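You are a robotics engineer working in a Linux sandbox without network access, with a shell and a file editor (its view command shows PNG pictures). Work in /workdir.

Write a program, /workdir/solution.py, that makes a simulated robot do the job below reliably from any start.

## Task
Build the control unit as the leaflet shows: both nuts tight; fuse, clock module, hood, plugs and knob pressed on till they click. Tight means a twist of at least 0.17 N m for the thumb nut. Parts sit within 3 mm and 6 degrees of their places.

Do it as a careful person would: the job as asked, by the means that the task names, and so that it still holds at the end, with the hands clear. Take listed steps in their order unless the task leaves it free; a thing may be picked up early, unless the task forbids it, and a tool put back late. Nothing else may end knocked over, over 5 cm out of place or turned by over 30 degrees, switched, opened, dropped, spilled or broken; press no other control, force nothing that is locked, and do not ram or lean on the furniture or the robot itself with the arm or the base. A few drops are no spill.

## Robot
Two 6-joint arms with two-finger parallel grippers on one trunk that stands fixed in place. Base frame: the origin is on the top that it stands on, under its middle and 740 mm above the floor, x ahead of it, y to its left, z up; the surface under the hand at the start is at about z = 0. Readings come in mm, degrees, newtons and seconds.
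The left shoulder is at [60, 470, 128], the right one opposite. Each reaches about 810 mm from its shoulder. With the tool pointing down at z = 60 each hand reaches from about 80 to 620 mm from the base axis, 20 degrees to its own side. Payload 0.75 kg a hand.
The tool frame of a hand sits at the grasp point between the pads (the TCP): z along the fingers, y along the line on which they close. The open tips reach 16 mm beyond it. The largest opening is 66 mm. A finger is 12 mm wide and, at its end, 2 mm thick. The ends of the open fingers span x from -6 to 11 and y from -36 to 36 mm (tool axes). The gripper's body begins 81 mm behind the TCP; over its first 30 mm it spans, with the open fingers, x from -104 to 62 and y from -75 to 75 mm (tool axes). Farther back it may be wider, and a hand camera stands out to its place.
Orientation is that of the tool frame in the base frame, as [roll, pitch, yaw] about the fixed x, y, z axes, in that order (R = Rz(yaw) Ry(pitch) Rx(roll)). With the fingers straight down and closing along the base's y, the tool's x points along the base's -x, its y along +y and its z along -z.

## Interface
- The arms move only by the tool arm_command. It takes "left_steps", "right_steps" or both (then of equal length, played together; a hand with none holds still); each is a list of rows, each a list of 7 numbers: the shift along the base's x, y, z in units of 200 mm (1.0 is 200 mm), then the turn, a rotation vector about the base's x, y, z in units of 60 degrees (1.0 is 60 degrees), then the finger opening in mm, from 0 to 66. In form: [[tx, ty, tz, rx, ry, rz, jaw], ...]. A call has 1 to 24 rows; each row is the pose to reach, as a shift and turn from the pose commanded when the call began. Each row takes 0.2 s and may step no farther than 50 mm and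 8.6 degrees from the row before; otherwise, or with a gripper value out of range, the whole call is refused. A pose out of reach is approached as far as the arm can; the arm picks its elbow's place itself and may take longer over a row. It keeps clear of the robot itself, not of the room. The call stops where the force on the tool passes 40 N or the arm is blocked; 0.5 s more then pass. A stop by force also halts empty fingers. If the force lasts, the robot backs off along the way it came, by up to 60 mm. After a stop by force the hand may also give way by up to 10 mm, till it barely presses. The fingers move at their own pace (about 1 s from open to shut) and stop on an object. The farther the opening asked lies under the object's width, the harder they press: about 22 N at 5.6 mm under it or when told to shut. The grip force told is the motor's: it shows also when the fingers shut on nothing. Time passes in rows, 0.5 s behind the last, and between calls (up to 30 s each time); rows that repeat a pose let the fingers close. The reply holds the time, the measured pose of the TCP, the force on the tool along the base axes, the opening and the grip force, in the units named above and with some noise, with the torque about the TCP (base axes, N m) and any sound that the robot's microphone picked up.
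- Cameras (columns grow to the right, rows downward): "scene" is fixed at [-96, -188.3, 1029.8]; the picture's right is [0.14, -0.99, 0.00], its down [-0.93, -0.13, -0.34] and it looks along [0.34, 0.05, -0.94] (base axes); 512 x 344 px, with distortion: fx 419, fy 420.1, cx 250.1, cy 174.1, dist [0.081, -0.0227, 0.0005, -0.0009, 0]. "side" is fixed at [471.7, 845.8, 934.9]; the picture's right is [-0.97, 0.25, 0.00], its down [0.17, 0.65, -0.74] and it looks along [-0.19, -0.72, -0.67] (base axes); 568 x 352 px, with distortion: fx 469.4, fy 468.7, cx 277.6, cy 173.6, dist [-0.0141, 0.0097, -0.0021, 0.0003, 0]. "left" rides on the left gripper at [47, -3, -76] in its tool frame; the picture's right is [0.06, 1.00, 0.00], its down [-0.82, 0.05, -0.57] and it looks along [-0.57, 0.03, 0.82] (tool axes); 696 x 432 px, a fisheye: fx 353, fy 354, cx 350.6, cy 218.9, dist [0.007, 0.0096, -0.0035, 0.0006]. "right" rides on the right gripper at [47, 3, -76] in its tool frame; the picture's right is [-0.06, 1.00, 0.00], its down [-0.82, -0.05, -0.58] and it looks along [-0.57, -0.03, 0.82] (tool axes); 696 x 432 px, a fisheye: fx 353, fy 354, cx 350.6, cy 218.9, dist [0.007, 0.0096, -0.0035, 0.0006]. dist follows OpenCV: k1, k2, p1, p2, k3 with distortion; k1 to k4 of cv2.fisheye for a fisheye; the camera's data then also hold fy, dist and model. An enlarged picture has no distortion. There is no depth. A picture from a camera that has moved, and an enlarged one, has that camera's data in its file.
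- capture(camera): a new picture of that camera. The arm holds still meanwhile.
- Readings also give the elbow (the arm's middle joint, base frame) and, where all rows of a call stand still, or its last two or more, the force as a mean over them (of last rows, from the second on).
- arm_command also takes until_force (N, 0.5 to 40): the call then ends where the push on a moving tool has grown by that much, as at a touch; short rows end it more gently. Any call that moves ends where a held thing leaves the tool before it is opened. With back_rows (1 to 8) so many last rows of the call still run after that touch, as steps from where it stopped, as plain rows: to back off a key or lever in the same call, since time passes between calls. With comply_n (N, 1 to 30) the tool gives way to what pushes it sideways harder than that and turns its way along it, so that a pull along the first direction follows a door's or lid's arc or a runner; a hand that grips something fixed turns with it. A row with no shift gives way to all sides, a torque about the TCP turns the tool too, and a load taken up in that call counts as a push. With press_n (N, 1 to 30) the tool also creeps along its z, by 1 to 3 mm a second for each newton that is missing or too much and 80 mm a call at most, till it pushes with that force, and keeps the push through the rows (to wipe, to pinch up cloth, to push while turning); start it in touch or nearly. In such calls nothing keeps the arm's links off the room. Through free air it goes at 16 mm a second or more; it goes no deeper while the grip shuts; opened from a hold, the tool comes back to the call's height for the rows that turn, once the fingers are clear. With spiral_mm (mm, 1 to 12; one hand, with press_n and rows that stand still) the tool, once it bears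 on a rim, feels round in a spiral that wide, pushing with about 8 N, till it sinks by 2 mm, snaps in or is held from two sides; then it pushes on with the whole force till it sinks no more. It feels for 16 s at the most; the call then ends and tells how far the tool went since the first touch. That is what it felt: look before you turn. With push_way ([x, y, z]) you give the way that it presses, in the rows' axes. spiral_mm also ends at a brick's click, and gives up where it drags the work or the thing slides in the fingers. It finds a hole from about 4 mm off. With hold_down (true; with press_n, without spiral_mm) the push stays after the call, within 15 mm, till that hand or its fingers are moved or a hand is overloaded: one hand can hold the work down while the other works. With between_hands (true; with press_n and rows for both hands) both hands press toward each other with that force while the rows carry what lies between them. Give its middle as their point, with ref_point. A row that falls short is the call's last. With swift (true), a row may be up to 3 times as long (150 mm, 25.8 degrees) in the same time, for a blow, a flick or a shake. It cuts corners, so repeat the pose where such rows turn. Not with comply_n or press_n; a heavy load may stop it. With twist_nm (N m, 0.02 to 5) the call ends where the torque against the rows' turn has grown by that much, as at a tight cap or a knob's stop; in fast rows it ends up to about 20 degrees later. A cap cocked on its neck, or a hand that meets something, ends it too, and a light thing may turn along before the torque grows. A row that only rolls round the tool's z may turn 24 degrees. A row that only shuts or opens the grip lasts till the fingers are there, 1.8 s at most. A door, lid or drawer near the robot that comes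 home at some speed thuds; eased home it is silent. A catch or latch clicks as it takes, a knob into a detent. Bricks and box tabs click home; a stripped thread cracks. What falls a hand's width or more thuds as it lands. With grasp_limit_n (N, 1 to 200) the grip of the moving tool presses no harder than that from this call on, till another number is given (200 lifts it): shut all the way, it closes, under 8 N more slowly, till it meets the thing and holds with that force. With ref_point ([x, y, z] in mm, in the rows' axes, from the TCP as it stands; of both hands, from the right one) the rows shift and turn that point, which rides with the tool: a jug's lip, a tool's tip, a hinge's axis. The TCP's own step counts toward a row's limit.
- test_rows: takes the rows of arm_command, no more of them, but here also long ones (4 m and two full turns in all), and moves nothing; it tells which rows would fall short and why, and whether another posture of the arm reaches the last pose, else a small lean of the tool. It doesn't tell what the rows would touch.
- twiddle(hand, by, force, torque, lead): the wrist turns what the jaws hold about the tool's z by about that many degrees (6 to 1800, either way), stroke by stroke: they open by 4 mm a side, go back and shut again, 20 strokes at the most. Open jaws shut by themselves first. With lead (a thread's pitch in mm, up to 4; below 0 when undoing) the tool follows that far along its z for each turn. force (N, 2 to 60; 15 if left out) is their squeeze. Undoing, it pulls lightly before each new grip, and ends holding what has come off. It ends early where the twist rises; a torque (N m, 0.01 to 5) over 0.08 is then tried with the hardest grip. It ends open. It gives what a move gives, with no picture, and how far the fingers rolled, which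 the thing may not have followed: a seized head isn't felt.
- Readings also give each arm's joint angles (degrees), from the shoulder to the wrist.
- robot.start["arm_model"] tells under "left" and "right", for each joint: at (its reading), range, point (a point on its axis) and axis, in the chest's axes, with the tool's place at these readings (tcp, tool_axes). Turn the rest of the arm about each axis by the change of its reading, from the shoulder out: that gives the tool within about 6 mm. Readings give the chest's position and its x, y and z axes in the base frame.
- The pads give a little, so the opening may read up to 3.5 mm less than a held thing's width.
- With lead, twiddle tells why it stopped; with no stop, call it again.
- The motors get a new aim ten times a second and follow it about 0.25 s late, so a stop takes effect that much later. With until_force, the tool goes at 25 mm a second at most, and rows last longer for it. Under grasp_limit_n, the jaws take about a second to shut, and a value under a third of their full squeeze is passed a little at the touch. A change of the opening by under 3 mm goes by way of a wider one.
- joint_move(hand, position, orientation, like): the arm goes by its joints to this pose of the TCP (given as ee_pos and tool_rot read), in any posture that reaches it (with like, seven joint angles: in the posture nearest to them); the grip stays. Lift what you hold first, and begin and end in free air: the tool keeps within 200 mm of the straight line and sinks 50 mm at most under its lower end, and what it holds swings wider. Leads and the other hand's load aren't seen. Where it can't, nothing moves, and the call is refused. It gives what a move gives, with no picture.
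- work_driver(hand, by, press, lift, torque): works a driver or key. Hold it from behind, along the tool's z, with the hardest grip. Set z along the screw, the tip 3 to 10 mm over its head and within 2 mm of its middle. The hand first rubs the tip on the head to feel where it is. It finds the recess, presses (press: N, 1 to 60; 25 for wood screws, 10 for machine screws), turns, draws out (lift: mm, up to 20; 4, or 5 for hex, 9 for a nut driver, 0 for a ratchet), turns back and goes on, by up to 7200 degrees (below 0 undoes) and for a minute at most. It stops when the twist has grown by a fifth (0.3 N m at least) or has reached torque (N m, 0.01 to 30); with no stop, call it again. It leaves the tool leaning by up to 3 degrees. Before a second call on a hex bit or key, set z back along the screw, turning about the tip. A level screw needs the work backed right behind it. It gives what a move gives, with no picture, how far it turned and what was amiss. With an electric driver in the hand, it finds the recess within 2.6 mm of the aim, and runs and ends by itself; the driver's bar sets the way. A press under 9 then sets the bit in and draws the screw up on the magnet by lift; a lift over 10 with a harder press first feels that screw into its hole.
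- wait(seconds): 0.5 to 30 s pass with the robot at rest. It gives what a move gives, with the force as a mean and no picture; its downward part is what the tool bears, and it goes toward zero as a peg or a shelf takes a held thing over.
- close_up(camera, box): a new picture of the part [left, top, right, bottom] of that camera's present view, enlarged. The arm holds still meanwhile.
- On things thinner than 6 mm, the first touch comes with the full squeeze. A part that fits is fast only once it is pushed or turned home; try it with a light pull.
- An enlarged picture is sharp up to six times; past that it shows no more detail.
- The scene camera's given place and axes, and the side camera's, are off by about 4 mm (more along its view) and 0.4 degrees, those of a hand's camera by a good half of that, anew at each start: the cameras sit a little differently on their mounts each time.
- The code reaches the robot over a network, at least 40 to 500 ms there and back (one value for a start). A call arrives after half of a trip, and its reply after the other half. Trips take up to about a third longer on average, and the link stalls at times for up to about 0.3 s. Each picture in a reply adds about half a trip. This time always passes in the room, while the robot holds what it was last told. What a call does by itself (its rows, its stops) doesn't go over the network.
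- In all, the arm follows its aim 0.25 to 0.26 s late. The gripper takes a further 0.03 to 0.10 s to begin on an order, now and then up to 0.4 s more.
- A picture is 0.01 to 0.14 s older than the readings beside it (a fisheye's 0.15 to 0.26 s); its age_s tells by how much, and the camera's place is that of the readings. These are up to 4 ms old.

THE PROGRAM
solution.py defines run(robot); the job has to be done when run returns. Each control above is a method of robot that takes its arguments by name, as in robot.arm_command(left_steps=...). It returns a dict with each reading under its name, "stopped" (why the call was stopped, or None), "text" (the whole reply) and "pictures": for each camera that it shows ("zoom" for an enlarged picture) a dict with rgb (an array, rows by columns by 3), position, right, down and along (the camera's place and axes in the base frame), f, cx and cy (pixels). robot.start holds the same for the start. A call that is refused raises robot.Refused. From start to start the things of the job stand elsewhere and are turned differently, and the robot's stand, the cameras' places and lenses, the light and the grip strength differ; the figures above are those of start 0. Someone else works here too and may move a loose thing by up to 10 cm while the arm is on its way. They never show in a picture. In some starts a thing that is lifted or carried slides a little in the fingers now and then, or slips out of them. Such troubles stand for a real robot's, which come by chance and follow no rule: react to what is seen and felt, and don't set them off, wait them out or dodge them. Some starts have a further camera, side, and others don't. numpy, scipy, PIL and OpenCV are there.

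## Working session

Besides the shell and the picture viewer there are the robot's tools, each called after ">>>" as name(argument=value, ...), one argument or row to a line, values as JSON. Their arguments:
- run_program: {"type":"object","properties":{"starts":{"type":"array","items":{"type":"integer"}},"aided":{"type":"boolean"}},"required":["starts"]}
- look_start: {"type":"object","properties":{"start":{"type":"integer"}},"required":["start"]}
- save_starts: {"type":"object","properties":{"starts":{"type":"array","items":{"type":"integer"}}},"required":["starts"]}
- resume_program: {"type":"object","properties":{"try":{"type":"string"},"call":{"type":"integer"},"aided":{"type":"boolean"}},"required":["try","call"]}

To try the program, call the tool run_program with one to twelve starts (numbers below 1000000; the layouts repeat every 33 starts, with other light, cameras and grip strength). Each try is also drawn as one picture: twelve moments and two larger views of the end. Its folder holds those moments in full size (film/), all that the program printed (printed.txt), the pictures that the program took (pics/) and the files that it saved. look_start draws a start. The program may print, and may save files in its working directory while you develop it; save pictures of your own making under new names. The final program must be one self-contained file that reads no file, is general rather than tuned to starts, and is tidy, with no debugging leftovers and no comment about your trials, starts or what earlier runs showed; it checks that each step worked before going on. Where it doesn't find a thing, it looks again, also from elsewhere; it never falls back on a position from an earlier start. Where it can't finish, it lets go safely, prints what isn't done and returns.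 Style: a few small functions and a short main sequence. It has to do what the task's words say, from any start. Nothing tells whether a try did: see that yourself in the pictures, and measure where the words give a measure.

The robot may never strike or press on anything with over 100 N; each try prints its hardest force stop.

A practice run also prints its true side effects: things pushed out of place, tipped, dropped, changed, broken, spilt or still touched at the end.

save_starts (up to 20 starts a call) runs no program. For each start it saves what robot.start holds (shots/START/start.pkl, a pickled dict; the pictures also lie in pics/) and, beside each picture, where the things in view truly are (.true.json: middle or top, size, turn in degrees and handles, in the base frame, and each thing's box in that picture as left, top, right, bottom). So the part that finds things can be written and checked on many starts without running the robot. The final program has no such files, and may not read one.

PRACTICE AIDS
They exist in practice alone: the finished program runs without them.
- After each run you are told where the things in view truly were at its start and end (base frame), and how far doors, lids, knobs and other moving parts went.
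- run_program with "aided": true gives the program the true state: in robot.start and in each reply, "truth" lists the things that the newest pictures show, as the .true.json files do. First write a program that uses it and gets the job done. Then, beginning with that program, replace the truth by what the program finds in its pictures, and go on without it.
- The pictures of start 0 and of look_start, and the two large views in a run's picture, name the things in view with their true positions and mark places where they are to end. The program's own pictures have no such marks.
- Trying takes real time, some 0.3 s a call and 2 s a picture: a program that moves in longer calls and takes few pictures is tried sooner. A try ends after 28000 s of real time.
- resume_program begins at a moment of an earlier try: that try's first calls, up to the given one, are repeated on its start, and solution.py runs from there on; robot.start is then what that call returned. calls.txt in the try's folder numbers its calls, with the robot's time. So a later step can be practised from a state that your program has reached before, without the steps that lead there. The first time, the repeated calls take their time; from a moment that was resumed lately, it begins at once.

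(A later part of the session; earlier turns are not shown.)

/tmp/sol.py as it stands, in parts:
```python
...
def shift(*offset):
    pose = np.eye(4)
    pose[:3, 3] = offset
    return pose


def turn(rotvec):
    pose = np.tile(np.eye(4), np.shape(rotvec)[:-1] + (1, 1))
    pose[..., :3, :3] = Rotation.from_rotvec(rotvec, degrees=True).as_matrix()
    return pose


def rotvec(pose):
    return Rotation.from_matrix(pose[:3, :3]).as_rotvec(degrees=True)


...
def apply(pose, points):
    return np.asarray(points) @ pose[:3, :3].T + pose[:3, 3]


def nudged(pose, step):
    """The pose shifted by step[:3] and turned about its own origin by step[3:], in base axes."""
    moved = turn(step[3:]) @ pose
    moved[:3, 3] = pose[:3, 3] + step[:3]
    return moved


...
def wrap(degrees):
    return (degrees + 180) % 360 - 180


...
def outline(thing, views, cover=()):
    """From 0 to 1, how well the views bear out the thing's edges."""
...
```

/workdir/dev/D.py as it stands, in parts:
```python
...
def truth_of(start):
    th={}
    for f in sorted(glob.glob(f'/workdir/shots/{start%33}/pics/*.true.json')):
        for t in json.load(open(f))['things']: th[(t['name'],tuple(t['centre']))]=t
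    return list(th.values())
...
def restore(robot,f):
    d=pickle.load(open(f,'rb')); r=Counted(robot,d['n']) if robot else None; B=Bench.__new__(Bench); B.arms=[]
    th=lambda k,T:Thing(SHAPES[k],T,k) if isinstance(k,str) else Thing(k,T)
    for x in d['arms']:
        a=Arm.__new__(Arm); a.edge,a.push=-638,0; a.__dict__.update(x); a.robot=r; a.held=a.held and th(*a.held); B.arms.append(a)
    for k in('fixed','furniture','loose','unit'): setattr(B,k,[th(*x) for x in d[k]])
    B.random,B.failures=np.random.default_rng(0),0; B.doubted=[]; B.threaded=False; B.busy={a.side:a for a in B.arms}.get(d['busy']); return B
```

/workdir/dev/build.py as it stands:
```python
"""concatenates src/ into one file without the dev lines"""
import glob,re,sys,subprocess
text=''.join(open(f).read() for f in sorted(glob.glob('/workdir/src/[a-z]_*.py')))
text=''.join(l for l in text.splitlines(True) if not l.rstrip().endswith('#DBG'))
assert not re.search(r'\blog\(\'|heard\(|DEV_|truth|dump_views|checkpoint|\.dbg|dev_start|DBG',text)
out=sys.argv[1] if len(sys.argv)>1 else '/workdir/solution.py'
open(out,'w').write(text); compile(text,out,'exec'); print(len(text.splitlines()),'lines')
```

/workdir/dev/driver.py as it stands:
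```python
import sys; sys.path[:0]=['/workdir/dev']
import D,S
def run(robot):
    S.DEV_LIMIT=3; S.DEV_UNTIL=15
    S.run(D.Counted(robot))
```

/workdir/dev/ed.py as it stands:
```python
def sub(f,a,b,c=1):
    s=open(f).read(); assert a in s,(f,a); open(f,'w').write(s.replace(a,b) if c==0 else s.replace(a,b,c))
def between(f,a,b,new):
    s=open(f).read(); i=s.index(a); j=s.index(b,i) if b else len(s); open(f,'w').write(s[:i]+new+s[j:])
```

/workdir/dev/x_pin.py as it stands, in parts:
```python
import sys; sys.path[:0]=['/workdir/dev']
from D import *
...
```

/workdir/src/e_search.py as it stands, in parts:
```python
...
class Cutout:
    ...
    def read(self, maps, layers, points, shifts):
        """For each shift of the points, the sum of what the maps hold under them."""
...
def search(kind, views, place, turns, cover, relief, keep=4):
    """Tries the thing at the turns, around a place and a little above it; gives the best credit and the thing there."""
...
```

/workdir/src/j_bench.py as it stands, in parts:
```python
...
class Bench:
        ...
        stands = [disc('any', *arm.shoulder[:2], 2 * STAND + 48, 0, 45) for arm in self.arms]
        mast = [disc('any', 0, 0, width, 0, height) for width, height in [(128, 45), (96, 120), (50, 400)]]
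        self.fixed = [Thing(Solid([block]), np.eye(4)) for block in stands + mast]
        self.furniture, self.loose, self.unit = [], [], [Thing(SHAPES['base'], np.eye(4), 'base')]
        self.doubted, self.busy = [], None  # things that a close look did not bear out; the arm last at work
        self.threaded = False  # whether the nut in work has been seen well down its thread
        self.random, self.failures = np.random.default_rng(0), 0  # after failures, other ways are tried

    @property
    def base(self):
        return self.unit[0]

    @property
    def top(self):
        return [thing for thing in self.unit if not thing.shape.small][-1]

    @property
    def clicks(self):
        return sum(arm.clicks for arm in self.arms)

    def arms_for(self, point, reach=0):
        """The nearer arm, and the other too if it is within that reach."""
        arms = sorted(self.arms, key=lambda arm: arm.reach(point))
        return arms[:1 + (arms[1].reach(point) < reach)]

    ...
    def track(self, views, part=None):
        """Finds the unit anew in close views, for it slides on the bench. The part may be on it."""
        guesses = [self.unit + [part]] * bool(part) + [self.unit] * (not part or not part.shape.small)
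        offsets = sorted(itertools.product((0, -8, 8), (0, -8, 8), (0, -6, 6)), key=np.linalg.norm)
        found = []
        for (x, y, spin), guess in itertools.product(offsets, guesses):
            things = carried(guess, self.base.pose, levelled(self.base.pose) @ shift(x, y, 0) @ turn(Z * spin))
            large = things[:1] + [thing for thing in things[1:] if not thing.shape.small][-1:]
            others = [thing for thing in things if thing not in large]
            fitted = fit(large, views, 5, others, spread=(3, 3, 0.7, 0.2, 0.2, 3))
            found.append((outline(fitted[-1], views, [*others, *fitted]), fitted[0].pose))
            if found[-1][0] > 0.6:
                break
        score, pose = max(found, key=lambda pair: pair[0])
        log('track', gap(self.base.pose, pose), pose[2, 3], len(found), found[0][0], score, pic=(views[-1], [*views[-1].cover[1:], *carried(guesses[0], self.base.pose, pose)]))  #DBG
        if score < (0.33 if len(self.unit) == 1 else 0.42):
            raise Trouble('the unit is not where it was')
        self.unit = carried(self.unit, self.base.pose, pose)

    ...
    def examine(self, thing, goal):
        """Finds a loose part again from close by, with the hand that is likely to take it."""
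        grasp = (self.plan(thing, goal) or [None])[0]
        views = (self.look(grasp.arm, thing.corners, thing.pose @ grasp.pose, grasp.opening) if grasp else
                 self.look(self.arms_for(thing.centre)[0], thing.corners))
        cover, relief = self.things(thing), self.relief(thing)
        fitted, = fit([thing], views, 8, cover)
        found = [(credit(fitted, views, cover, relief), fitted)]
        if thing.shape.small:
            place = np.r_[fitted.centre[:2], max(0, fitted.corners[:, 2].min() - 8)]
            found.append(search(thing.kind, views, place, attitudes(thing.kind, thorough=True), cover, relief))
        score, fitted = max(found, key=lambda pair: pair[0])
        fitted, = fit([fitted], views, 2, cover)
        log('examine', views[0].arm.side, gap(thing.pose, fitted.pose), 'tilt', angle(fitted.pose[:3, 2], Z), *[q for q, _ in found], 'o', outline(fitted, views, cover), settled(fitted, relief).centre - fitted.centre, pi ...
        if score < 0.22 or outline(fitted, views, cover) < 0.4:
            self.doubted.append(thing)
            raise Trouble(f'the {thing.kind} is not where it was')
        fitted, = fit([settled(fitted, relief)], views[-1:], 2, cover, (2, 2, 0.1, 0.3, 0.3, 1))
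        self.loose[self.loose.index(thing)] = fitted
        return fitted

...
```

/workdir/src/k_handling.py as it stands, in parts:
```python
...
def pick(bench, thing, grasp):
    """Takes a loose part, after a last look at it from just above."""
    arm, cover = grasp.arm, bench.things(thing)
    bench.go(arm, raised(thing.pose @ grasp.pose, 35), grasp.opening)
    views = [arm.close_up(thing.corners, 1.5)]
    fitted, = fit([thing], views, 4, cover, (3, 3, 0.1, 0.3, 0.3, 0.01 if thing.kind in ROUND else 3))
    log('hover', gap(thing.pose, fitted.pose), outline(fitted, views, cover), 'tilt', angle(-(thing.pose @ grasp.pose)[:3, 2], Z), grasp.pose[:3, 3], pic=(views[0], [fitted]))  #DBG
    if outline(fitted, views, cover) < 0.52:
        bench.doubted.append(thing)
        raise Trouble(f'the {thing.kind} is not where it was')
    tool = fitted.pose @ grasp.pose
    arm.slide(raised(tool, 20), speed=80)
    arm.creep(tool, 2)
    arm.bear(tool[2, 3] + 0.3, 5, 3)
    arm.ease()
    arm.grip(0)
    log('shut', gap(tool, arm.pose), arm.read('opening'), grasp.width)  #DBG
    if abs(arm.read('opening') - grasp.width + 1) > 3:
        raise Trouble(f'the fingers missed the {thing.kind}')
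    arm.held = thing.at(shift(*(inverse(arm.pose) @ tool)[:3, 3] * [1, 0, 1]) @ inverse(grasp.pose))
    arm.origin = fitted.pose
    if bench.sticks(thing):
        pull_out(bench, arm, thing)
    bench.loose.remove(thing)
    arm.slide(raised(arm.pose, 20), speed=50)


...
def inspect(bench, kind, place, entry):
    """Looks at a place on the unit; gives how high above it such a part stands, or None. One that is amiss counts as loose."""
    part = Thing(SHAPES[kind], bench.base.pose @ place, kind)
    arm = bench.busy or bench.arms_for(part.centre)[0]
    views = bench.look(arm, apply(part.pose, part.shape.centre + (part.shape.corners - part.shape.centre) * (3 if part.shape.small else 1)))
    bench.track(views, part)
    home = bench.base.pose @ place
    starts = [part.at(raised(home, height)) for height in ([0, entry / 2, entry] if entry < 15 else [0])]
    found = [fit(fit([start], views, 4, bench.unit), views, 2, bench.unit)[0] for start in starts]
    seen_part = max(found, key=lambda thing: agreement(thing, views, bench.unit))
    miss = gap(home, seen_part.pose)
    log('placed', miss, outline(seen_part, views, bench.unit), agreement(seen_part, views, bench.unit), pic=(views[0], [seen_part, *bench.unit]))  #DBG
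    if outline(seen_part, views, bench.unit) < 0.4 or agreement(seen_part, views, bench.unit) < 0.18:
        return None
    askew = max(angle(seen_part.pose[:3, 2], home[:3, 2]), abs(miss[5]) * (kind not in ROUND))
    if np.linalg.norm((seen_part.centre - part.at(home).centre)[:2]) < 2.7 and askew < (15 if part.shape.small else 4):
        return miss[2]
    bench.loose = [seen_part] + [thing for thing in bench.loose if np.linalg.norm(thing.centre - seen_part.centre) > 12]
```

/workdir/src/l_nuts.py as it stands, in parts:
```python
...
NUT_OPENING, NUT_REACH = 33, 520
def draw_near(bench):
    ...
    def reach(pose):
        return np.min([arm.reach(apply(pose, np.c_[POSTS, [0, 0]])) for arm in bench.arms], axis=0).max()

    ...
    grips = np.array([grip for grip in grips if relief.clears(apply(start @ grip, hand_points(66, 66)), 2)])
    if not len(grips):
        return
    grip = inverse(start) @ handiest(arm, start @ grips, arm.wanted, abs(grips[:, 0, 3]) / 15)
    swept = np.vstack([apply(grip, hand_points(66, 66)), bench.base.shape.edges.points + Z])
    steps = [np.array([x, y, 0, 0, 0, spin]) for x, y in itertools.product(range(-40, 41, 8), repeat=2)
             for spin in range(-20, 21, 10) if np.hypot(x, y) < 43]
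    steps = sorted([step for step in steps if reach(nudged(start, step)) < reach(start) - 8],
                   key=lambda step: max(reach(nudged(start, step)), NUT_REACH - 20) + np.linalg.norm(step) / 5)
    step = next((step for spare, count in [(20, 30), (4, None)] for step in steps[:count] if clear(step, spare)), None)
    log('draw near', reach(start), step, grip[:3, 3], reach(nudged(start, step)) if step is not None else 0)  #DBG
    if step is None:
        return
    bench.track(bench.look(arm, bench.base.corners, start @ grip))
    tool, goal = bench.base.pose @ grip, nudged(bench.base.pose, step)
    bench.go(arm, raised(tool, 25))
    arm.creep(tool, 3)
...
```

View /workdir/pics/m1.png

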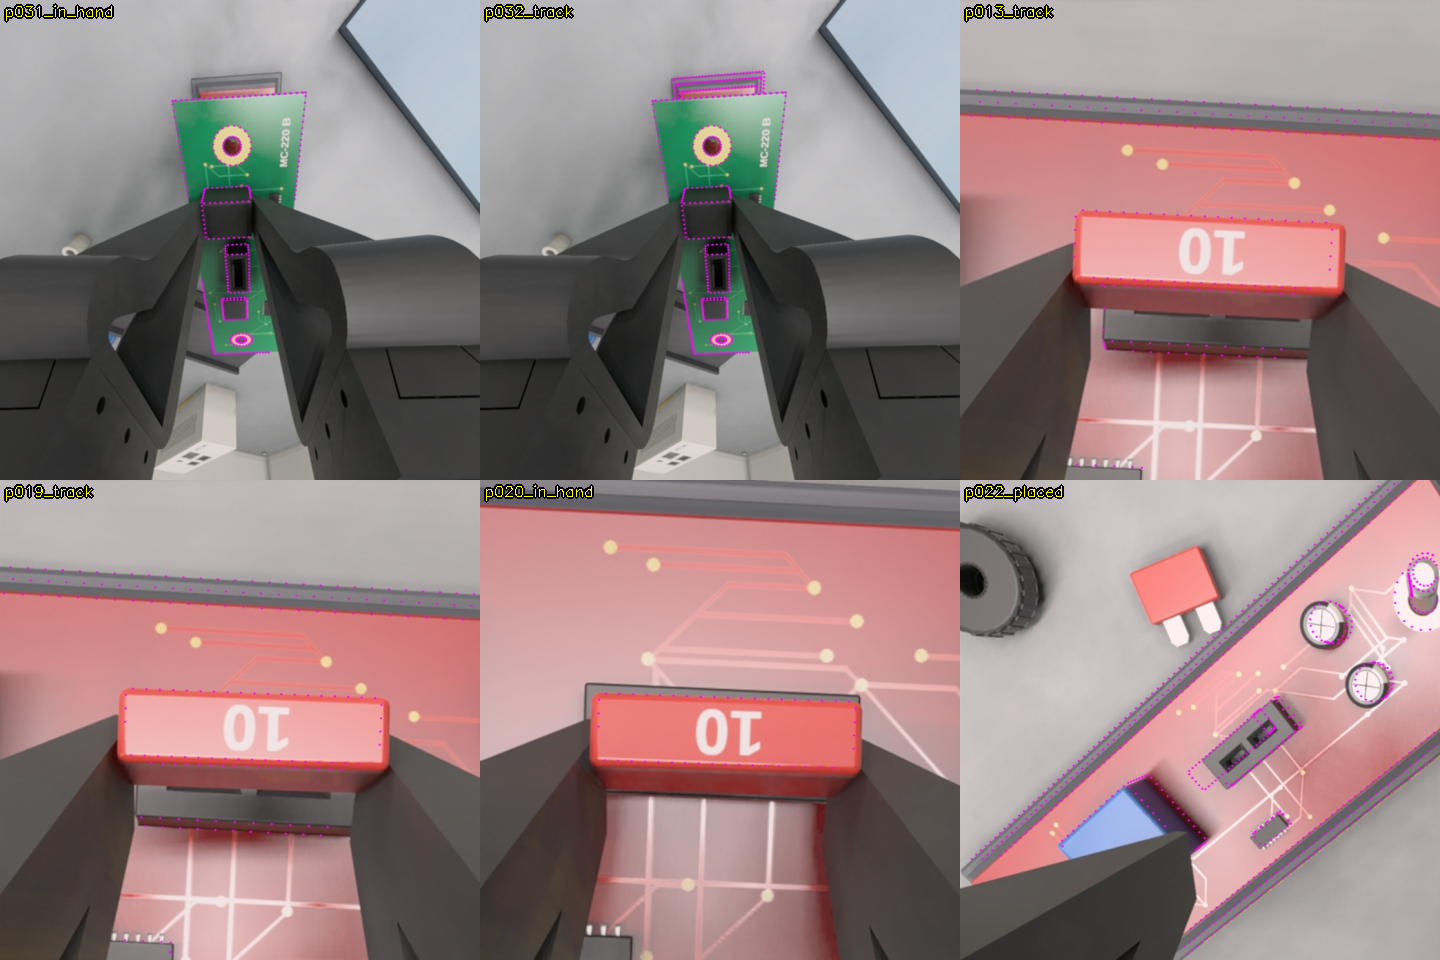

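```bash
cd /workdir && cat > /tmp/t.py <<'E'
import glob,re
names=['supply','fuse','sp','sp','logic','clock','sp','sp','display','nut','nut','hood','green','orange','knob']
out={}
for f in sorted(glob.glob('runs/02[38]_start*/log.txt')):
    L=open(f).read().split('\n'); k=0; tilt=None; last=[]
    for i,l in enumerate(L):
        if l.startswith('checkpoint'): k=int(l.split()[1])
        if l.startswith('hover'): tilt=float(re.search(r'tilt (\S+)',l)[1])
        if 'snap' in l:
            prev=[x for x in L[max(0,i-12):i] if x.startswith('  bear')][-1:]
            nxt=[x for x in L[i:i+4] if x.startswith('  bear')][:1]
            g=lambda x:'%s/%s'%(x.split()[1],re.search(r', (\S+)\]',x)[1])
            out.setdefault(names[k],[]).append('%s t%d %s>%s'%(f.split('_start')[1].split('/')[0],tilt,g(prev[0]) if prev else '-',g(nxt[0]) if nxt else '-'))
for k,v in out.items(): print(k,len(v),' | '.join(v))
E
python3 /tmp/t.py; for s in 5 13 14 15 16 17; do echo == $s; grep "TROUBLE\|\*\*" runs/028_start$s/log.txt | grep -v snap | cut -c1-170; done
```

```text
fuse 17 1 t54 1.35/8.6>-1.75/8.5 | 10 t34 0.22/10.0>4.62/11.0 | 12 t34 12.45/10.4>12.04/17.6 | 3 t34 14.32/12.8>13.52/16.6 | 4 t34 1.91/12.9>-2.23/11.1 | 5 t34 0.58/10.2>6.25/13.2 | 7 t35 14.00/25.5>- | 8 t34 0.32/9.8>-0.83/9.4 | 12 t54 0.32/9.9>4.83/12.0 | 13 t45 13.97/6.9>12.82/7.2 | 14 t34 1.76/4.7>-1.48/8.4 | 15 t44 0.42/6.8>4.79/8.8 | 16 t45 2.31/6.9>-0.03/7.1 | 17 t35 6.87/24.5>13.94/7.0 | 19 t35 0.80/8.3>-1.62/8.0 | 2 t34 2.26/7.2>-0.64/6.2 | 5 t34 2.74/5.6>-0.72/7.5
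clock 17 1 t35 15.57/8.8>13.57/11.3 | 10 t0 -0.82/7.2>5.98/12.4 | 12 t0 0.56/8.6>5.51/13.0 | 3 t0 0.87/7.3>-2.01/7.8 | 4 t44 14.45/7.7>11.83/10.9 | 5 t0 0.79/11.0>-2.30/8.7 | 7 t0 1.12/9.8>-0.97/8.7 | 8 t0 1.14/8.7>-1.58/9.1 | 12 t0 0.39/8.7>5.85/10.8 | 13 t11 2.38/7.4>-1.21/4.9 | 14 t0 5.87/10.9>5.65/18.6 | 15 t0 0.75/8.7>-2.05/9.9 | 16 t0 0.90/9.1>-2.03/8.0 | 17 t0 1.35/7.1>-0.78/0.9 | 19 t0 0.88/6.1>-1.86/6.9 | 2 t0 0.86/9.0>-1.84/8.4 | 5 t0 2.05/8.3>-0.74/8.3
hood 14 1 t0 1.26/2.4>0.06/5.7 | 10 t0 0.79/6.4>-0.07/8.8 | 3 t0 0.39/4.3>5.47/7.5 | 4 t0 2.94/4.7>-0.34/6.5 | 7 t0 1.65/4.5>0.21/4.2 | 8 t0 0.15/3.5>5.95/12.4 | 13 t0 0.50/4.1>5.43/9.2 | 14 t0 -0.12/3.0>4.55/11.1 | 15 t2 1.29/3.1>-0.30/5.4 | 16 t0 0.35/1.9>5.02/11.5 | 17 t0 0.98/3.6>-1.02/6.3 | 19 t0 0.52/4.8>5.02/8.1 | 2 t0 ->0.34/6.0 | 5 t1 3.27/8.1>-0.34/5.8
green 15 1 t0 6.54/13.3>6.32/17.5 | 10 t0 9.98/10.4>6.16/11.7 | 3 t11 7.91/10.0>6.83/14.3 | 4 t0 7.77/9.8>5.65/15.4 | 7 t0 10.30/12.5>6.68/11.8 | 8 t0 10.61/10.4>7.50/9.4 | 12 t11 13.96/8.5>12.69/8.7 | 13 t0 10.10/6.6>6.60/12.2 | 14 t0 11.13/11.6>7.32/10.4 | 15 t0 10.93/7.9>6.89/10.4 | 16 t12 -1.68/9.0>7.93/11.7 | 17 t0 10.43/8.7>6.49/10.6 | 19 t0 7.37/8.9>5.75/13.2 | 2 t0 10.02/8.5>6.12/11.3 | 5 t0 10.23/10.1>6.62/15.4
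orange 15 1 t0 -0.02/9.6>7.97/10.5 | 10 t11 7.48/24.5>- | 3 t11 10.73/10.8>8.14/13.5 | 4 t0 9.34/11.0>5.33/10.3 | 7 t0 10.16/9.7>7.44/14.4 | 8 t0 10.66/10.9>6.47/12.3 | 12 t12 11.03/13.3>6.94/14.6 | 13 t0 8.73/10.5>7.13/13.8 | 14 t0 10.53/10.5>6.33/12.4 | 15 t11 11.17/6.8>7.14/9.2 | 16 t11 11.93/4.6>7.38/11.5 | 17 t0 10.55/11.5>6.86/10.0 | 19 t0 10.57/8.7>6.59/9.3 | 2 t0 11.48/8.8>7.47/8.3 | 5 t35 10.94/9.6>7.06/12.5
knob 15 1 t0 6.22/4.0>5.32/10.8 | 10 t12 6.80/2.8>4.49/8.5 | 3 t12 7.56/0.6>4.70/1.3 | 4 t5 -2.80/3.1>5.10/4.3 | 7 t37 5.48/3.8>4.42/6.6 | 8 t0 6.41/2.4>4.90/10.3 | 12 t0 6.51/2.0>4.89/11.1 | 13 t0 -2.54/2.1>5.19/1.5 | 14 t0 6.61/4.1>4.80/11.0 | 15 t0 6.74/2.5>4.25/9.1 | 16 t12 7.19/4.7>6.09/11.6 | 17 t0 -0.85/2.2>4.81/4.9 | 19 t0 -0.87/1.7>3.92/0.0 | 2 t0 6.33/3.2>5.43/12.2 | 5 t24 5.69/3.2>4.81/9.6
== 5
TROUBLE fuse: the fuse is not where it was 
TROUBLE spacer: the spacer is not where it was 
   ** stopped in row 8 (right hand): the torque grew by the amount asked; the commanded pose is now the measured one
   ** stopped in row 11 (right hand): the torque grew by the amount asked; the commanded pose is now the measured one
   ** right hand out of reach, approached as far as the arm can: row 19 (row 19: the arm is stretched; short by 4.0 mm and 4.0 degrees)
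   ** right hand out of reach, approached as far as the arm can: row 3 (row 3: the arm is stretched; short by 5.0 mm and 7.0 degrees)
== 13
TROUBLE supply board: the supply board is not where it was 
   ** stopped in row 8 (left hand): the torque grew by the amount asked; the commanded pose is now the measured one
   ** stopped in row 10 (right hand): the torque grew by the amount asked; the commanded pose is now the measured one
== 14
   ** left hand out of reach, approached as far as the arm can: row 2 (row 2: the arm would meet the robot's body; short by 5.0 mm and 1.0 degrees)
   ** stopped in row 2 (right hand): the held thing left the tool; the commanded pose is now the measured one
TROUBLE display board: the right arm was stopped: stopped in row 2 (right hand): the held thing left the tool; the commanded pose is now the measured one 
   ** stopped in row 3 (right hand): the torque grew by the amount asked; the commanded pose is now the measured one
   ** stopped in row 5 (right hand): the held thing left the tool; the commanded pose is now the measured one
TROUBLE hood: the right arm was stopped: stopped in row 5 (right hand): the held thing left the tool; the commanded pose is now the measured one 
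== 15
   ** stopped in row 9 (right hand): the torque grew by the amount asked; the commanded pose is now the measured one
   ** stopped in row 2 (right hand): the torque grew by the amount asked; the commanded pose is now the measured one
TROUBLE hood: the hood is not where it was 
== 16
TROUBLE fuse: the unit is not where it was 
   ** left hand out of reach, approached as far as the arm can: row 8 (row 8: the arm would meet the robot's body; short by 3.0 mm and 8.0 degrees)
   ** left hand out of reach, approached as far as the arm can: row 4 (row 4: the arm would meet the robot's body; short by 17.0 mm and 7.0 degrees)
TROUBLE fuse: the fuse is not home 
   ** stopped in row 1 (right hand): the held thing left the tool; the commanded pose is now the measured one
TROUBLE logic board: the right arm was stopped: stopped in row 1 (right hand): the held thing left the tool; the commanded pose is now the measured one 
   ** stopped in row 15 (left hand): the torque grew by the amount asked; the commanded pose is now the measured one
   ** stopped in row 5 (left hand): the torque grew by the amount asked; the commanded pose is now the measured one
   ** stopped in row 3 (left hand): the torque grew by the amount asked; the commanded pose is now the measured one
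   ** stopped in row 6 (left hand): the torque grew by the amount asked; the commanded pose is now the measured one
TROUBLE knob: the knob is not where it was 
== 17
   ** heard: thud
   ** stopped in row 1 (right hand): the held thing left the tool; the commanded pose is now the measured one
TROUBLE display board: the right arm was stopped: stopped in row 1 (right hand): the held thing left the tool; the commanded pose is now the measured one 
   ** stopped in row 11 (left hand): the torque grew by the amount asked; the commanded pose is now the measured one
   ** stopped in row 3 (right hand): the torque grew by the amount asked; the commanded pose is now the measured one
```

```bash
cd /workdir && python3 - <<'E'
import sys; sys.path[:0]=['/workdir/dev']
from ed import *
sub('src/j_bench.py',"if score < (0.33 if len(self.unit) == 1 else 0.42):","if score < (0.33 if len(self.unit) == 1 or self.failures else 0.4):")
E
grep -H "draw near" runs/02[38]_start*/log.txt | cut -c1-200; cat > /tmp/t.py <<'E'
import sys; sys.path[:0]=['/workdir/dev']
from D import *
import D,S
for r in sorted(glob.glob('runs/02[38]_start*')):
    out=[]
    n=int(r.split('start')[1]); t=[t for t in truth_of(n) if 'base' in t['name']][0]
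    for k in (1,8,9,10,11,15):
        try: B=D.restore(None,f'{r}/ck_{k}.pkl')
        except: continue
        p=B.base.pose; out.append('%d:(%3.0f,%3.0f)'%(k,np.linalg.norm(p[:2,3]-t['centre'][:2]),wrap(rotvec(p)[2]-t['yaw'])))
    T=shift(*t['centre'][:2],0)@turn(Z*t['yaw']); posts=apply(T,np.c_[POSTS,[0,0]])
    print(r[5:],t['centre'][:2],t['yaw'],np.min([a.reach(posts) for a in B.arms],axis=0).round(),*out)
E
python3 /tmp/t.py
```

```text
runs/028_start2/log.txt:draw near 544.29 [-40  -8   0   0   0 -10] [-0.  0. 17.] 503.08
runs/028_start5/log.txt:draw near 551.59 [-32 -16   0   0   0 -20] [ 0.  0. 17.] 501.17
023_start1 [113.0, -42.0] 98.0 [371. 453.] 1:(  2, -0) 8:(  2,  0) 9:(  2,  0) 10:(  2, -1) 11:(  7, -4) 15:(  6, -4)
023_start10 [248.0, -37.0] -115.0 [501. 410.] 1:(  3,  0) 8:(  2,  0) 9:(  2,  0) 10:(  9, -9) 11:(  8,-12) 15:(  9,-11)
023_start11 [244.0, -46.0] -94.0 [493. 405.] 1:(  3,  1)
023_start12 [248.0, -126.0] 128.0 [369. 418.] 1:(  4, -1) 8:(  5, -1)
023_start13 [273.0, -9.0] -93.0 [471. 452.]
023_start3 [260.0, -43.0] -88.0 [494. 419.] 1:(  6, -1) 8:( 10, -0) 9:( 10, -1) 10:( 15, -2) 11:( 22, -6) 15:( 21, -6)
023_start4 [264.0, -51.0] -98.0 [508. 409.] 1:(  4,  1) 8:(  4,  1) 9:(  2,  1) 10:(  3, -2) 11:(  4, -5) 15:(  4, -5)
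023_start5 [364.0, -66.0] -172.0 [549. 462.] 1:(  4,  0) 8:(  4,  0) 9:(  4,  0)
023_start7 [292.0, -48.0] 90.0 [427. 510.] 1:(  8, -1) 8:(  7, -1) 9:(  8, -1) 10:(  3, -8) 11:( 13,-21) 15:( 11,-21)
023_start8 [243.0, -109.0] -16.0 [401. 424.] 1:(  4, -1) 8:(  2, -1) 9:(  2, -1) 10:(  2, -3) 11:( 12, -2) 15:( 14, -2)
028_start12 [248.0, -126.0] 128.0 [369. 418.] 1:(  3, -1) 8:(  3, -1) 9:(  4, -1) 10:(  6, -0) 11:(  4, -5) 15:(  3, -5)
028_start13 [273.0, -9.0] -93.0 [471. 452.] 1:(  5,  1) 8:(  6,  1) 9:(  5,  1) 10:( 18, -6) 11:( 16,-10) 15:( 18,-11)
028_start14 [169.0, -69.0] -174.0 [439. 394.] 1:(  2,  0) 8:(  2,  0) 9:(  4,  0) 10:(  4, -9) 11:(  4,-10) 15:(  3,-11)
028_start15 [293.0, -107.0] -179.0 [466. 398.] 1:(  2,  1) 8:(  2,  1) 9:(  2,  0) 10:(  3, -3) 11:(  4, -3) 15:(  3, -3)
028_start16 [272.0, -52.0] -95.0 [511. 413.] 1:(  2,  1) 8:(  3,  1) 9:(  3,  1) 10:( 14, -4) 11:( 10, -5) 15:(  9, -6)
028_start17 [265.0, -50.0] -90.0 [503. 414.] 1:(  2, -0) 8:(  1, -0) 9:(  1, -0) 10:( 14, -6) 11:(  7,-12) 15:( 11,-10)
028_start18 [156.0, -12.0] -156.0 [485. 432.] 1:(  1,  0)
028_start19 [271.0, -55.0] 90.0 [410. 508.] 1:(  4,  0) 8:(  5,  1) 9:(  5,  1) 10:(  5,  2) 11:( 19, -8) 15:( 16, -7)
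028_start2 [387.0, -97.0] 5.0 [456. 544.] 1:( 40,-10) 8:( 42,-10) 9:( 41,-10) 10:( 42,-12) 11:( 42,-26) 15:( 41,-26)
028_start5 [364.0, -66.0] -172.0 [549. 462.] 1:( 35,-21) 8:( 36,-20) 9:( 36,-21) 10:( 40,-20) 11:( 44,-32) 15:( 49,-38)
```

```bash
cd /workdir && python3 - <<'E'
import sys; sys.path[:0]=['/workdir/dev']
from ed import *
sub('src/l_nuts.py',"key=lambda step: max(reach(nudged(start, step)), NUT_REACH - 20) + np.linalg.norm(step) / 5)","key=lambda step: max(reach(nudged(start, step)), NUT_REACH - 8) + np.linalg.norm(step[:2]) / 5 + abs(step[5]) / 2)")
E
cat > /tmp/t.py <<'E'
import glob,re,collections
names=['supply','fuse','sp','sp','logic','clock','sp','sp','display','nut','nut','hood','green','orange','knob','x']
ex=collections.defaultdict(list); ol=collections.defaultdict(list); hv=collections.defaultdict(list); sv=collections.defaultdict(list); ih=collections.defaultdict(list); pl=collections.defaultdict(list); pa=collections.defaultdict(list)
for f in sorted(glob.glob('runs/02[38]_start*/log.txt')):
    k=0; n=f.split('_start')[1].split('/')[0]
    for l in open(f):
        if l.startswith('checkpoint'): k=int(l.split()[1])
        if l.startswith('examine'):
            m=re.search(r'tilt \S+ (.*) o (\S+)',l); ex[names[k]].append((max(map(float,m[1].split())),n)); ol[names[k]].append((float(m[2]),n))
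        if l.startswith('hover'): hv[names[k]].append((float(re.search(r'\] (\S+) tilt',l)[1]),n))
        if l.startswith('in hand'): ih[names[k]].append((max(map(float,l.split(']')[1].split()[:-2])),n))
        if l.startswith('placed'): x=l.split(']')[1].split(); pl[names[k]].append((float(x[0]),n)); pa[names[k]].append((float(x[1]),n))
        if l.startswith('survey'):
            for w in l.split()[1:]: a,b=w.split(':'); sv[a].append((float(b),n))
for t,d in (('survey >.15',sv),('examine >.22',ex),('outline >.4',ol),('hover >.52',hv),('in hand >.4',ih),('placed >.4',pl),('placed agree >.18',pa)):
    print(t)
    for k,v in d.items(): v=sorted(v); print('  ',k,len(v),' '.join('%.2f(%s)'%x for x in v[:6]),'med',v[len(v)//2][0])
E
python3 /tmp/t.py
```

```text
survey >.15
   tray 48 0.27(14) 0.33(10) 0.33(16) 0.33(18) 0.33(18) 0.33(7) med 0.38
   foam 48 0.42(10) 0.43(18) 0.43(18) 0.43(7) 0.44(10) 0.44(10) med 0.47
   rack 47 0.44(12) 0.44(7) 0.45(13) 0.46(10) 0.46(12) 0.46(12) med 0.52
   hood 44 0.47(3) 0.50(12) 0.50(12) 0.50(16) 0.50(17) 0.50(17) med 0.54
   supp 22 0.36(12) 0.37(12) 0.42(18) 0.42(5) 0.43(19) 0.44(5) med 0.5
   logi 33 0.36(12) 0.37(18) 0.38(10) 0.38(12) 0.38(18) 0.39(18) med 0.47
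   disp 38 0.22(10) 0.25(18) 0.27(18) 0.28(18) 0.30(15) 0.36(2) med 0.42
   cloc 34 0.35(3) 0.43(4) 0.44(4) 0.45(18) 0.45(7) 0.46(14) med 0.58
   fuse 28 0.19(18) 0.28(18) 0.28(18) 0.30(3) 0.41(7) 0.41(7) med 0.55
   gree 44 0.46(8) 0.47(13) 0.48(13) 0.49(10) 0.49(16) 0.49(16) med 0.53
   spac 130 0.43(12) 0.43(18) 0.44(7) 0.44(7) 0.45(12) 0.45(18) med 0.53
   oran 44 0.32(18) 0.34(18) 0.36(18) 0.36(7) 0.37(7) 0.40(2) med 0.51
   nut 83 0.18(1) 0.19(5) 0.20(5) 0.27(17) 0.28(19) 0.29(17) med 0.52
   knob 48 0.29(10) 0.32(13) 0.33(10) 0.33(18) 0.34(12) 0.34(12) med 0.38
examine >.22
   supply 22 0.32(4) 0.39(5) 0.47(12) 0.48(18) 0.48(4) 0.51(19) med 0.55
   fuse 41 0.21(5) 0.22(11) 0.24(7) 0.44(7) 0.45(11) 0.47(18) med 0.75
   sp 81 0.48(12) 0.49(5) 0.49(5) 0.52(16) 0.54(4) 0.55(7) med 0.71
   logic 20 0.29(4) 0.33(12) 0.38(3) 0.39(12) 0.45(10) 0.47(16) med 0.52
   clock 23 0.34(3) 0.48(4) 0.48(8) 0.50(4) 0.51(5) 0.54(1) med 0.58
   display 21 0.22(3) 0.29(7) 0.35(10) 0.35(5) 0.40(4) 0.41(12) med 0.47
   nut 34 0.35(17) 0.40(1) 0.41(8) 0.42(12) 0.42(17) 0.43(4) med 0.55
   hood 17 0.05(15) 0.54(13) 0.54(4) 0.55(15) 0.57(5) 0.60(12) med 0.67
   green 16 0.44(5) 0.47(4) 0.48(7) 0.50(14) 0.52(3) 0.53(5) med 0.65
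   orange 18 0.48(7) 0.49(8) 0.54(4) 0.54(5) 0.56(14) 0.56(16) med 0.65
   knob 20 0.00(10) 0.00(16) 0.37(7) 0.51(4) 0.58(7) 0.60(10) med 0.66
outline >.4
   supply 22 0.42(4) 0.45(5) 0.56(4) 0.59(12) 0.59(4) 0.60(13) med 0.65
   fuse 41 0.37(11) 0.60(11) 0.64(18) 0.70(5) 0.72(19) 0.74(1) med 0.81
   sp 81 0.54(12) 0.54(5) 0.61(4) 0.62(16) 0.62(5) 0.63(19) med 0.76
   logic 20 0.41(4) 0.52(12) 0.56(12) 0.58(15) 0.59(10) 0.62(3) med 0.67
   clock 23 0.57(3) 0.61(4) 0.62(4) 0.65(8) 0.66(12) 0.67(12) med 0.7
   display 21 0.49(5) 0.51(12) 0.56(4) 0.57(8) 0.58(7) 0.59(19) med 0.64
   nut 34 0.77(5) 0.78(14) 0.78(17) 0.79(4) 0.79(5) 0.81(17) med 0.85
   hood 17 0.08(15) 0.55(13) 0.55(4) 0.56(15) 0.58(5) 0.61(12) med 0.68
   green 16 0.59(4) 0.63(7) 0.66(14) 0.68(5) 0.68(5) 0.71(3) med 0.78
   orange 18 0.66(4) 0.70(14) 0.70(16) 0.71(5) 0.71(7) 0.74(5) med 0.79
   knob 20 0.00(10) 0.00(16) 0.65(7) 0.81(12) 0.81(4) 0.82(15) med 0.85
hover >.52
   supply 22 0.20(13) 0.64(15) 0.65(11) 0.65(8) 0.66(10) 0.67(19) med 0.69
   fuse 38 0.00(7) 0.52(11) 0.73(16) 0.74(3) 0.76(2) 0.76(5) med 0.85
   sp 81 0.01(5) 0.74(5) 0.76(13) 0.76(7) 0.77(12) 0.78(12) med 0.84
   logic 20 0.55(12) 0.57(8) 0.58(12) 0.58(19) 0.62(15) 0.62(3) med 0.69
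   clock 23 0.00(1) 0.63(3) 0.68(1) 0.70(10) 0.71(5) 0.71(5) med 0.75
   display 18 0.63(12) 0.66(15) 0.66(19) 0.68(10) 0.69(13) 0.69(8) med 0.71
   nut 34 0.79(3) 0.80(19) 0.80(4) 0.80(7) 0.81(4) 0.81(8) med 0.85
   hood 16 0.59(15) 0.70(12) 0.75(19) 0.76(8) 0.77(5) 0.80(13) med 0.81
   green 16 0.80(5) 0.81(10) 0.82(4) 0.83(13) 0.83(16) 0.83(7) med 0.84
   orange 18 0.82(3) 0.83(7) 0.84(5) 0.86(2) 0.87(12) 0.88(1) med 0.88
   knob 18 0.58(7) 0.64(7) 0.74(12) 0.76(10) 0.77(13) 0.77(14) med 0.8
in hand >.4
   supply 40 0.59(8) 0.60(12) 0.60(15) 0.61(12) 0.61(12) 0.61(15) med 0.72
   fuse 40 0.61(7) 0.62(5) 0.63(8) 0.71(4) 0.74(10) 0.75(10) med 0.84
   sp 142 0.56(1) 0.57(10) 0.57(10) 0.58(10) 0.58(14) 0.60(14) med 0.75
   logic 35 0.53(15) 0.57(15) 0.60(12) 0.60(12) 0.61(12) 0.61(12) med 0.7
   clock 23 0.67(5) 0.68(15) 0.70(2) 0.71(17) 0.72(4) 0.73(4) med 0.8
   display 32 0.64(12) 0.66(12) 0.67(8) 0.68(19) 0.68(8) 0.69(15) med 0.72
   nut 78 0.73(19) 0.74(7) 0.75(7) 0.75(8) 0.76(15) 0.76(5) med 0.83
   hood 22 0.62(15) 0.68(13) 0.68(13) 0.70(19) 0.70(19) 0.72(12) med 0.75
   green 30 0.78(7) 0.82(1) 0.82(17) 0.83(10) 0.83(8) 0.84(15) med 0.86
   orange 30 0.77(15) 0.79(7) 0.80(14) 0.81(13) 0.81(2) 0.81(7) med 0.86
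   knob 42 0.58(12) 0.58(12) 0.58(17) 0.60(1) 0.60(19) 0.61(10) med 0.69
placed >.4
   supply 22 0.12(13) 0.12(4) 0.13(4) 0.50(5) 0.51(13) 0.51(5) med 0.65
   fuse 25 0.24(16) 0.24(18) 0.27(16) 0.29(18) 0.30(16) 0.30(5) med 0.7
   sp 69 0.23(5) 0.50(14) 0.64(13) 0.65(12) 0.67(3) 0.68(5) med 0.78
   logic 19 0.07(12) 0.17(16) 0.42(4) 0.49(15) 0.51(1) 0.51(5) med 0.62
   clock 11 0.21(1) 0.43(5) 0.44(10) 0.46(4) 0.49(4) 0.50(3) med 0.5
   display 21 0.11(12) 0.11(12) 0.13(14) 0.15(10) 0.17(17) 0.49(4) med 0.61
   nut 46 0.63(4) 0.65(4) 0.67(15) 0.67(8) 0.68(5) 0.69(4) med 0.75
   hood 10 0.19(15) 0.22(14) 0.60(12) 0.63(12) 0.68(8) 0.70(10) med 0.7
   green 8 0.65(10) 0.66(4) 0.69(8) 0.71(12) 0.74(12) 0.75(7) med 0.74
   orange 7 0.63(3) 0.64(7) 0.71(4) 0.76(10) 0.78(3) 0.78(8) med 0.76
   knob 9 0.13(7) 0.14(10) 0.20(16) 0.52(3) 0.66(7) 0.70(4) med 0.66
placed agree >.18
   supply 22 0.00(13) 0.00(4) 0.00(4) 0.35(8) 0.43(4) 0.43(5) med 0.54
   fuse 25 0.05(18) 0.07(5) 0.12(16) 0.12(18) 0.14(16) 0.17(16) med 0.52
   sp 69 0.12(5) 0.39(14) 0.54(13) 0.57(5) 0.57(5) 0.59(12) med 0.71
   logic 19 0.00(12) 0.00(16) 0.33(4) 0.38(12) 0.41(15) 0.41(5) med 0.44
   clock 11 0.00(1) 0.32(5) 0.36(10) 0.37(4) 0.39(12) 0.39(4) med 0.39
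   display 21 0.00(10) 0.00(12) 0.00(12) 0.00(14) 0.00(17) 0.32(5) med 0.42
   nut 46 0.33(4) 0.42(19) 0.42(7) 0.43(4) 0.45(17) 0.46(8) med 0.57
   hood 10 0.10(15) 0.12(14) 0.59(12) 0.62(12) 0.67(8) 0.69(10) med 0.69
   green 8 0.53(10) 0.53(4) 0.59(3) 0.59(8) 0.61(12) 0.61(7) med 0.61
   orange 7 0.47(3) 0.52(7) 0.59(4) 0.65(3) 0.65(8) 0.66(10) med 0.65
   knob 9 0.04(7) 0.06(10) 0.10(16) 0.30(3) 0.46(7) 0.57(10) med 0.46
```

```bash
cd /workdir && python3 - <<'E'
import sys; sys.path[:0]=['/workdir/dev']
from ed import *
f='src/j_bench.py'
sub(f,"if score < (0.33 if len(self.unit) == 1 or self.failures else 0.4):","if score < (0.33 if len(self.unit) == 1 else 0.4) * self.strictness:")
sub(f,"if score < 0.22 or outline(fitted, views, cover) < 0.4:","if score < 0.22 * self.strictness or outline(fitted, views, cover) < 0.4 * self.strictness:")
sub(f,'''    def arms_for(self''','''    @property
    def strictness(self):
        """Glare can make a thing look doubtful each time, so less is asked of one that new surveys find again."""
        return max(1 - 0.08 * self.failures, 0.75)

    def arms_for(self''')
f='src/k_handling.py'
sub(f,"if outline(fitted, views, cover) < 0.52:","if outline(fitted, views, cover) < 0.5 * bench.strictness:")
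sub(f,"if outline(seen_part, views, bench.unit) < 0.4 or","if outline(seen_part, views, bench.unit) < (0.4 if part.shape.small else 0.32) or")
E
python3 dev/build.py /tmp/sol.py && cp -r src bak/src_run034 && cp dev/driver.py solution.py && cat dev/lg.sh; df -h /workdir | tail -1; du -sh runs; free -m
```

```text
1870 lines
#!/bin/bash
# lg.sh run start [exclude-regex] [width]
sed 's/  */ /g; s/\[ /[/g; s/ \]/]/g; s/-0\. /0 /g; s/\. / /g' /workdir/runs/$1_start$2/log.txt | grep -v "joints allow\|stops so far\|test_rows\|${3:-creep}" | cut -c1-${4:-160}
/dev/vda        252G  7.3G   74G   9% /
5.6G	runs
               total        used        free      shared  buff/cache   available
Mem:            3987         374        3353          13         503        3612
Swap:              0           0           0
```

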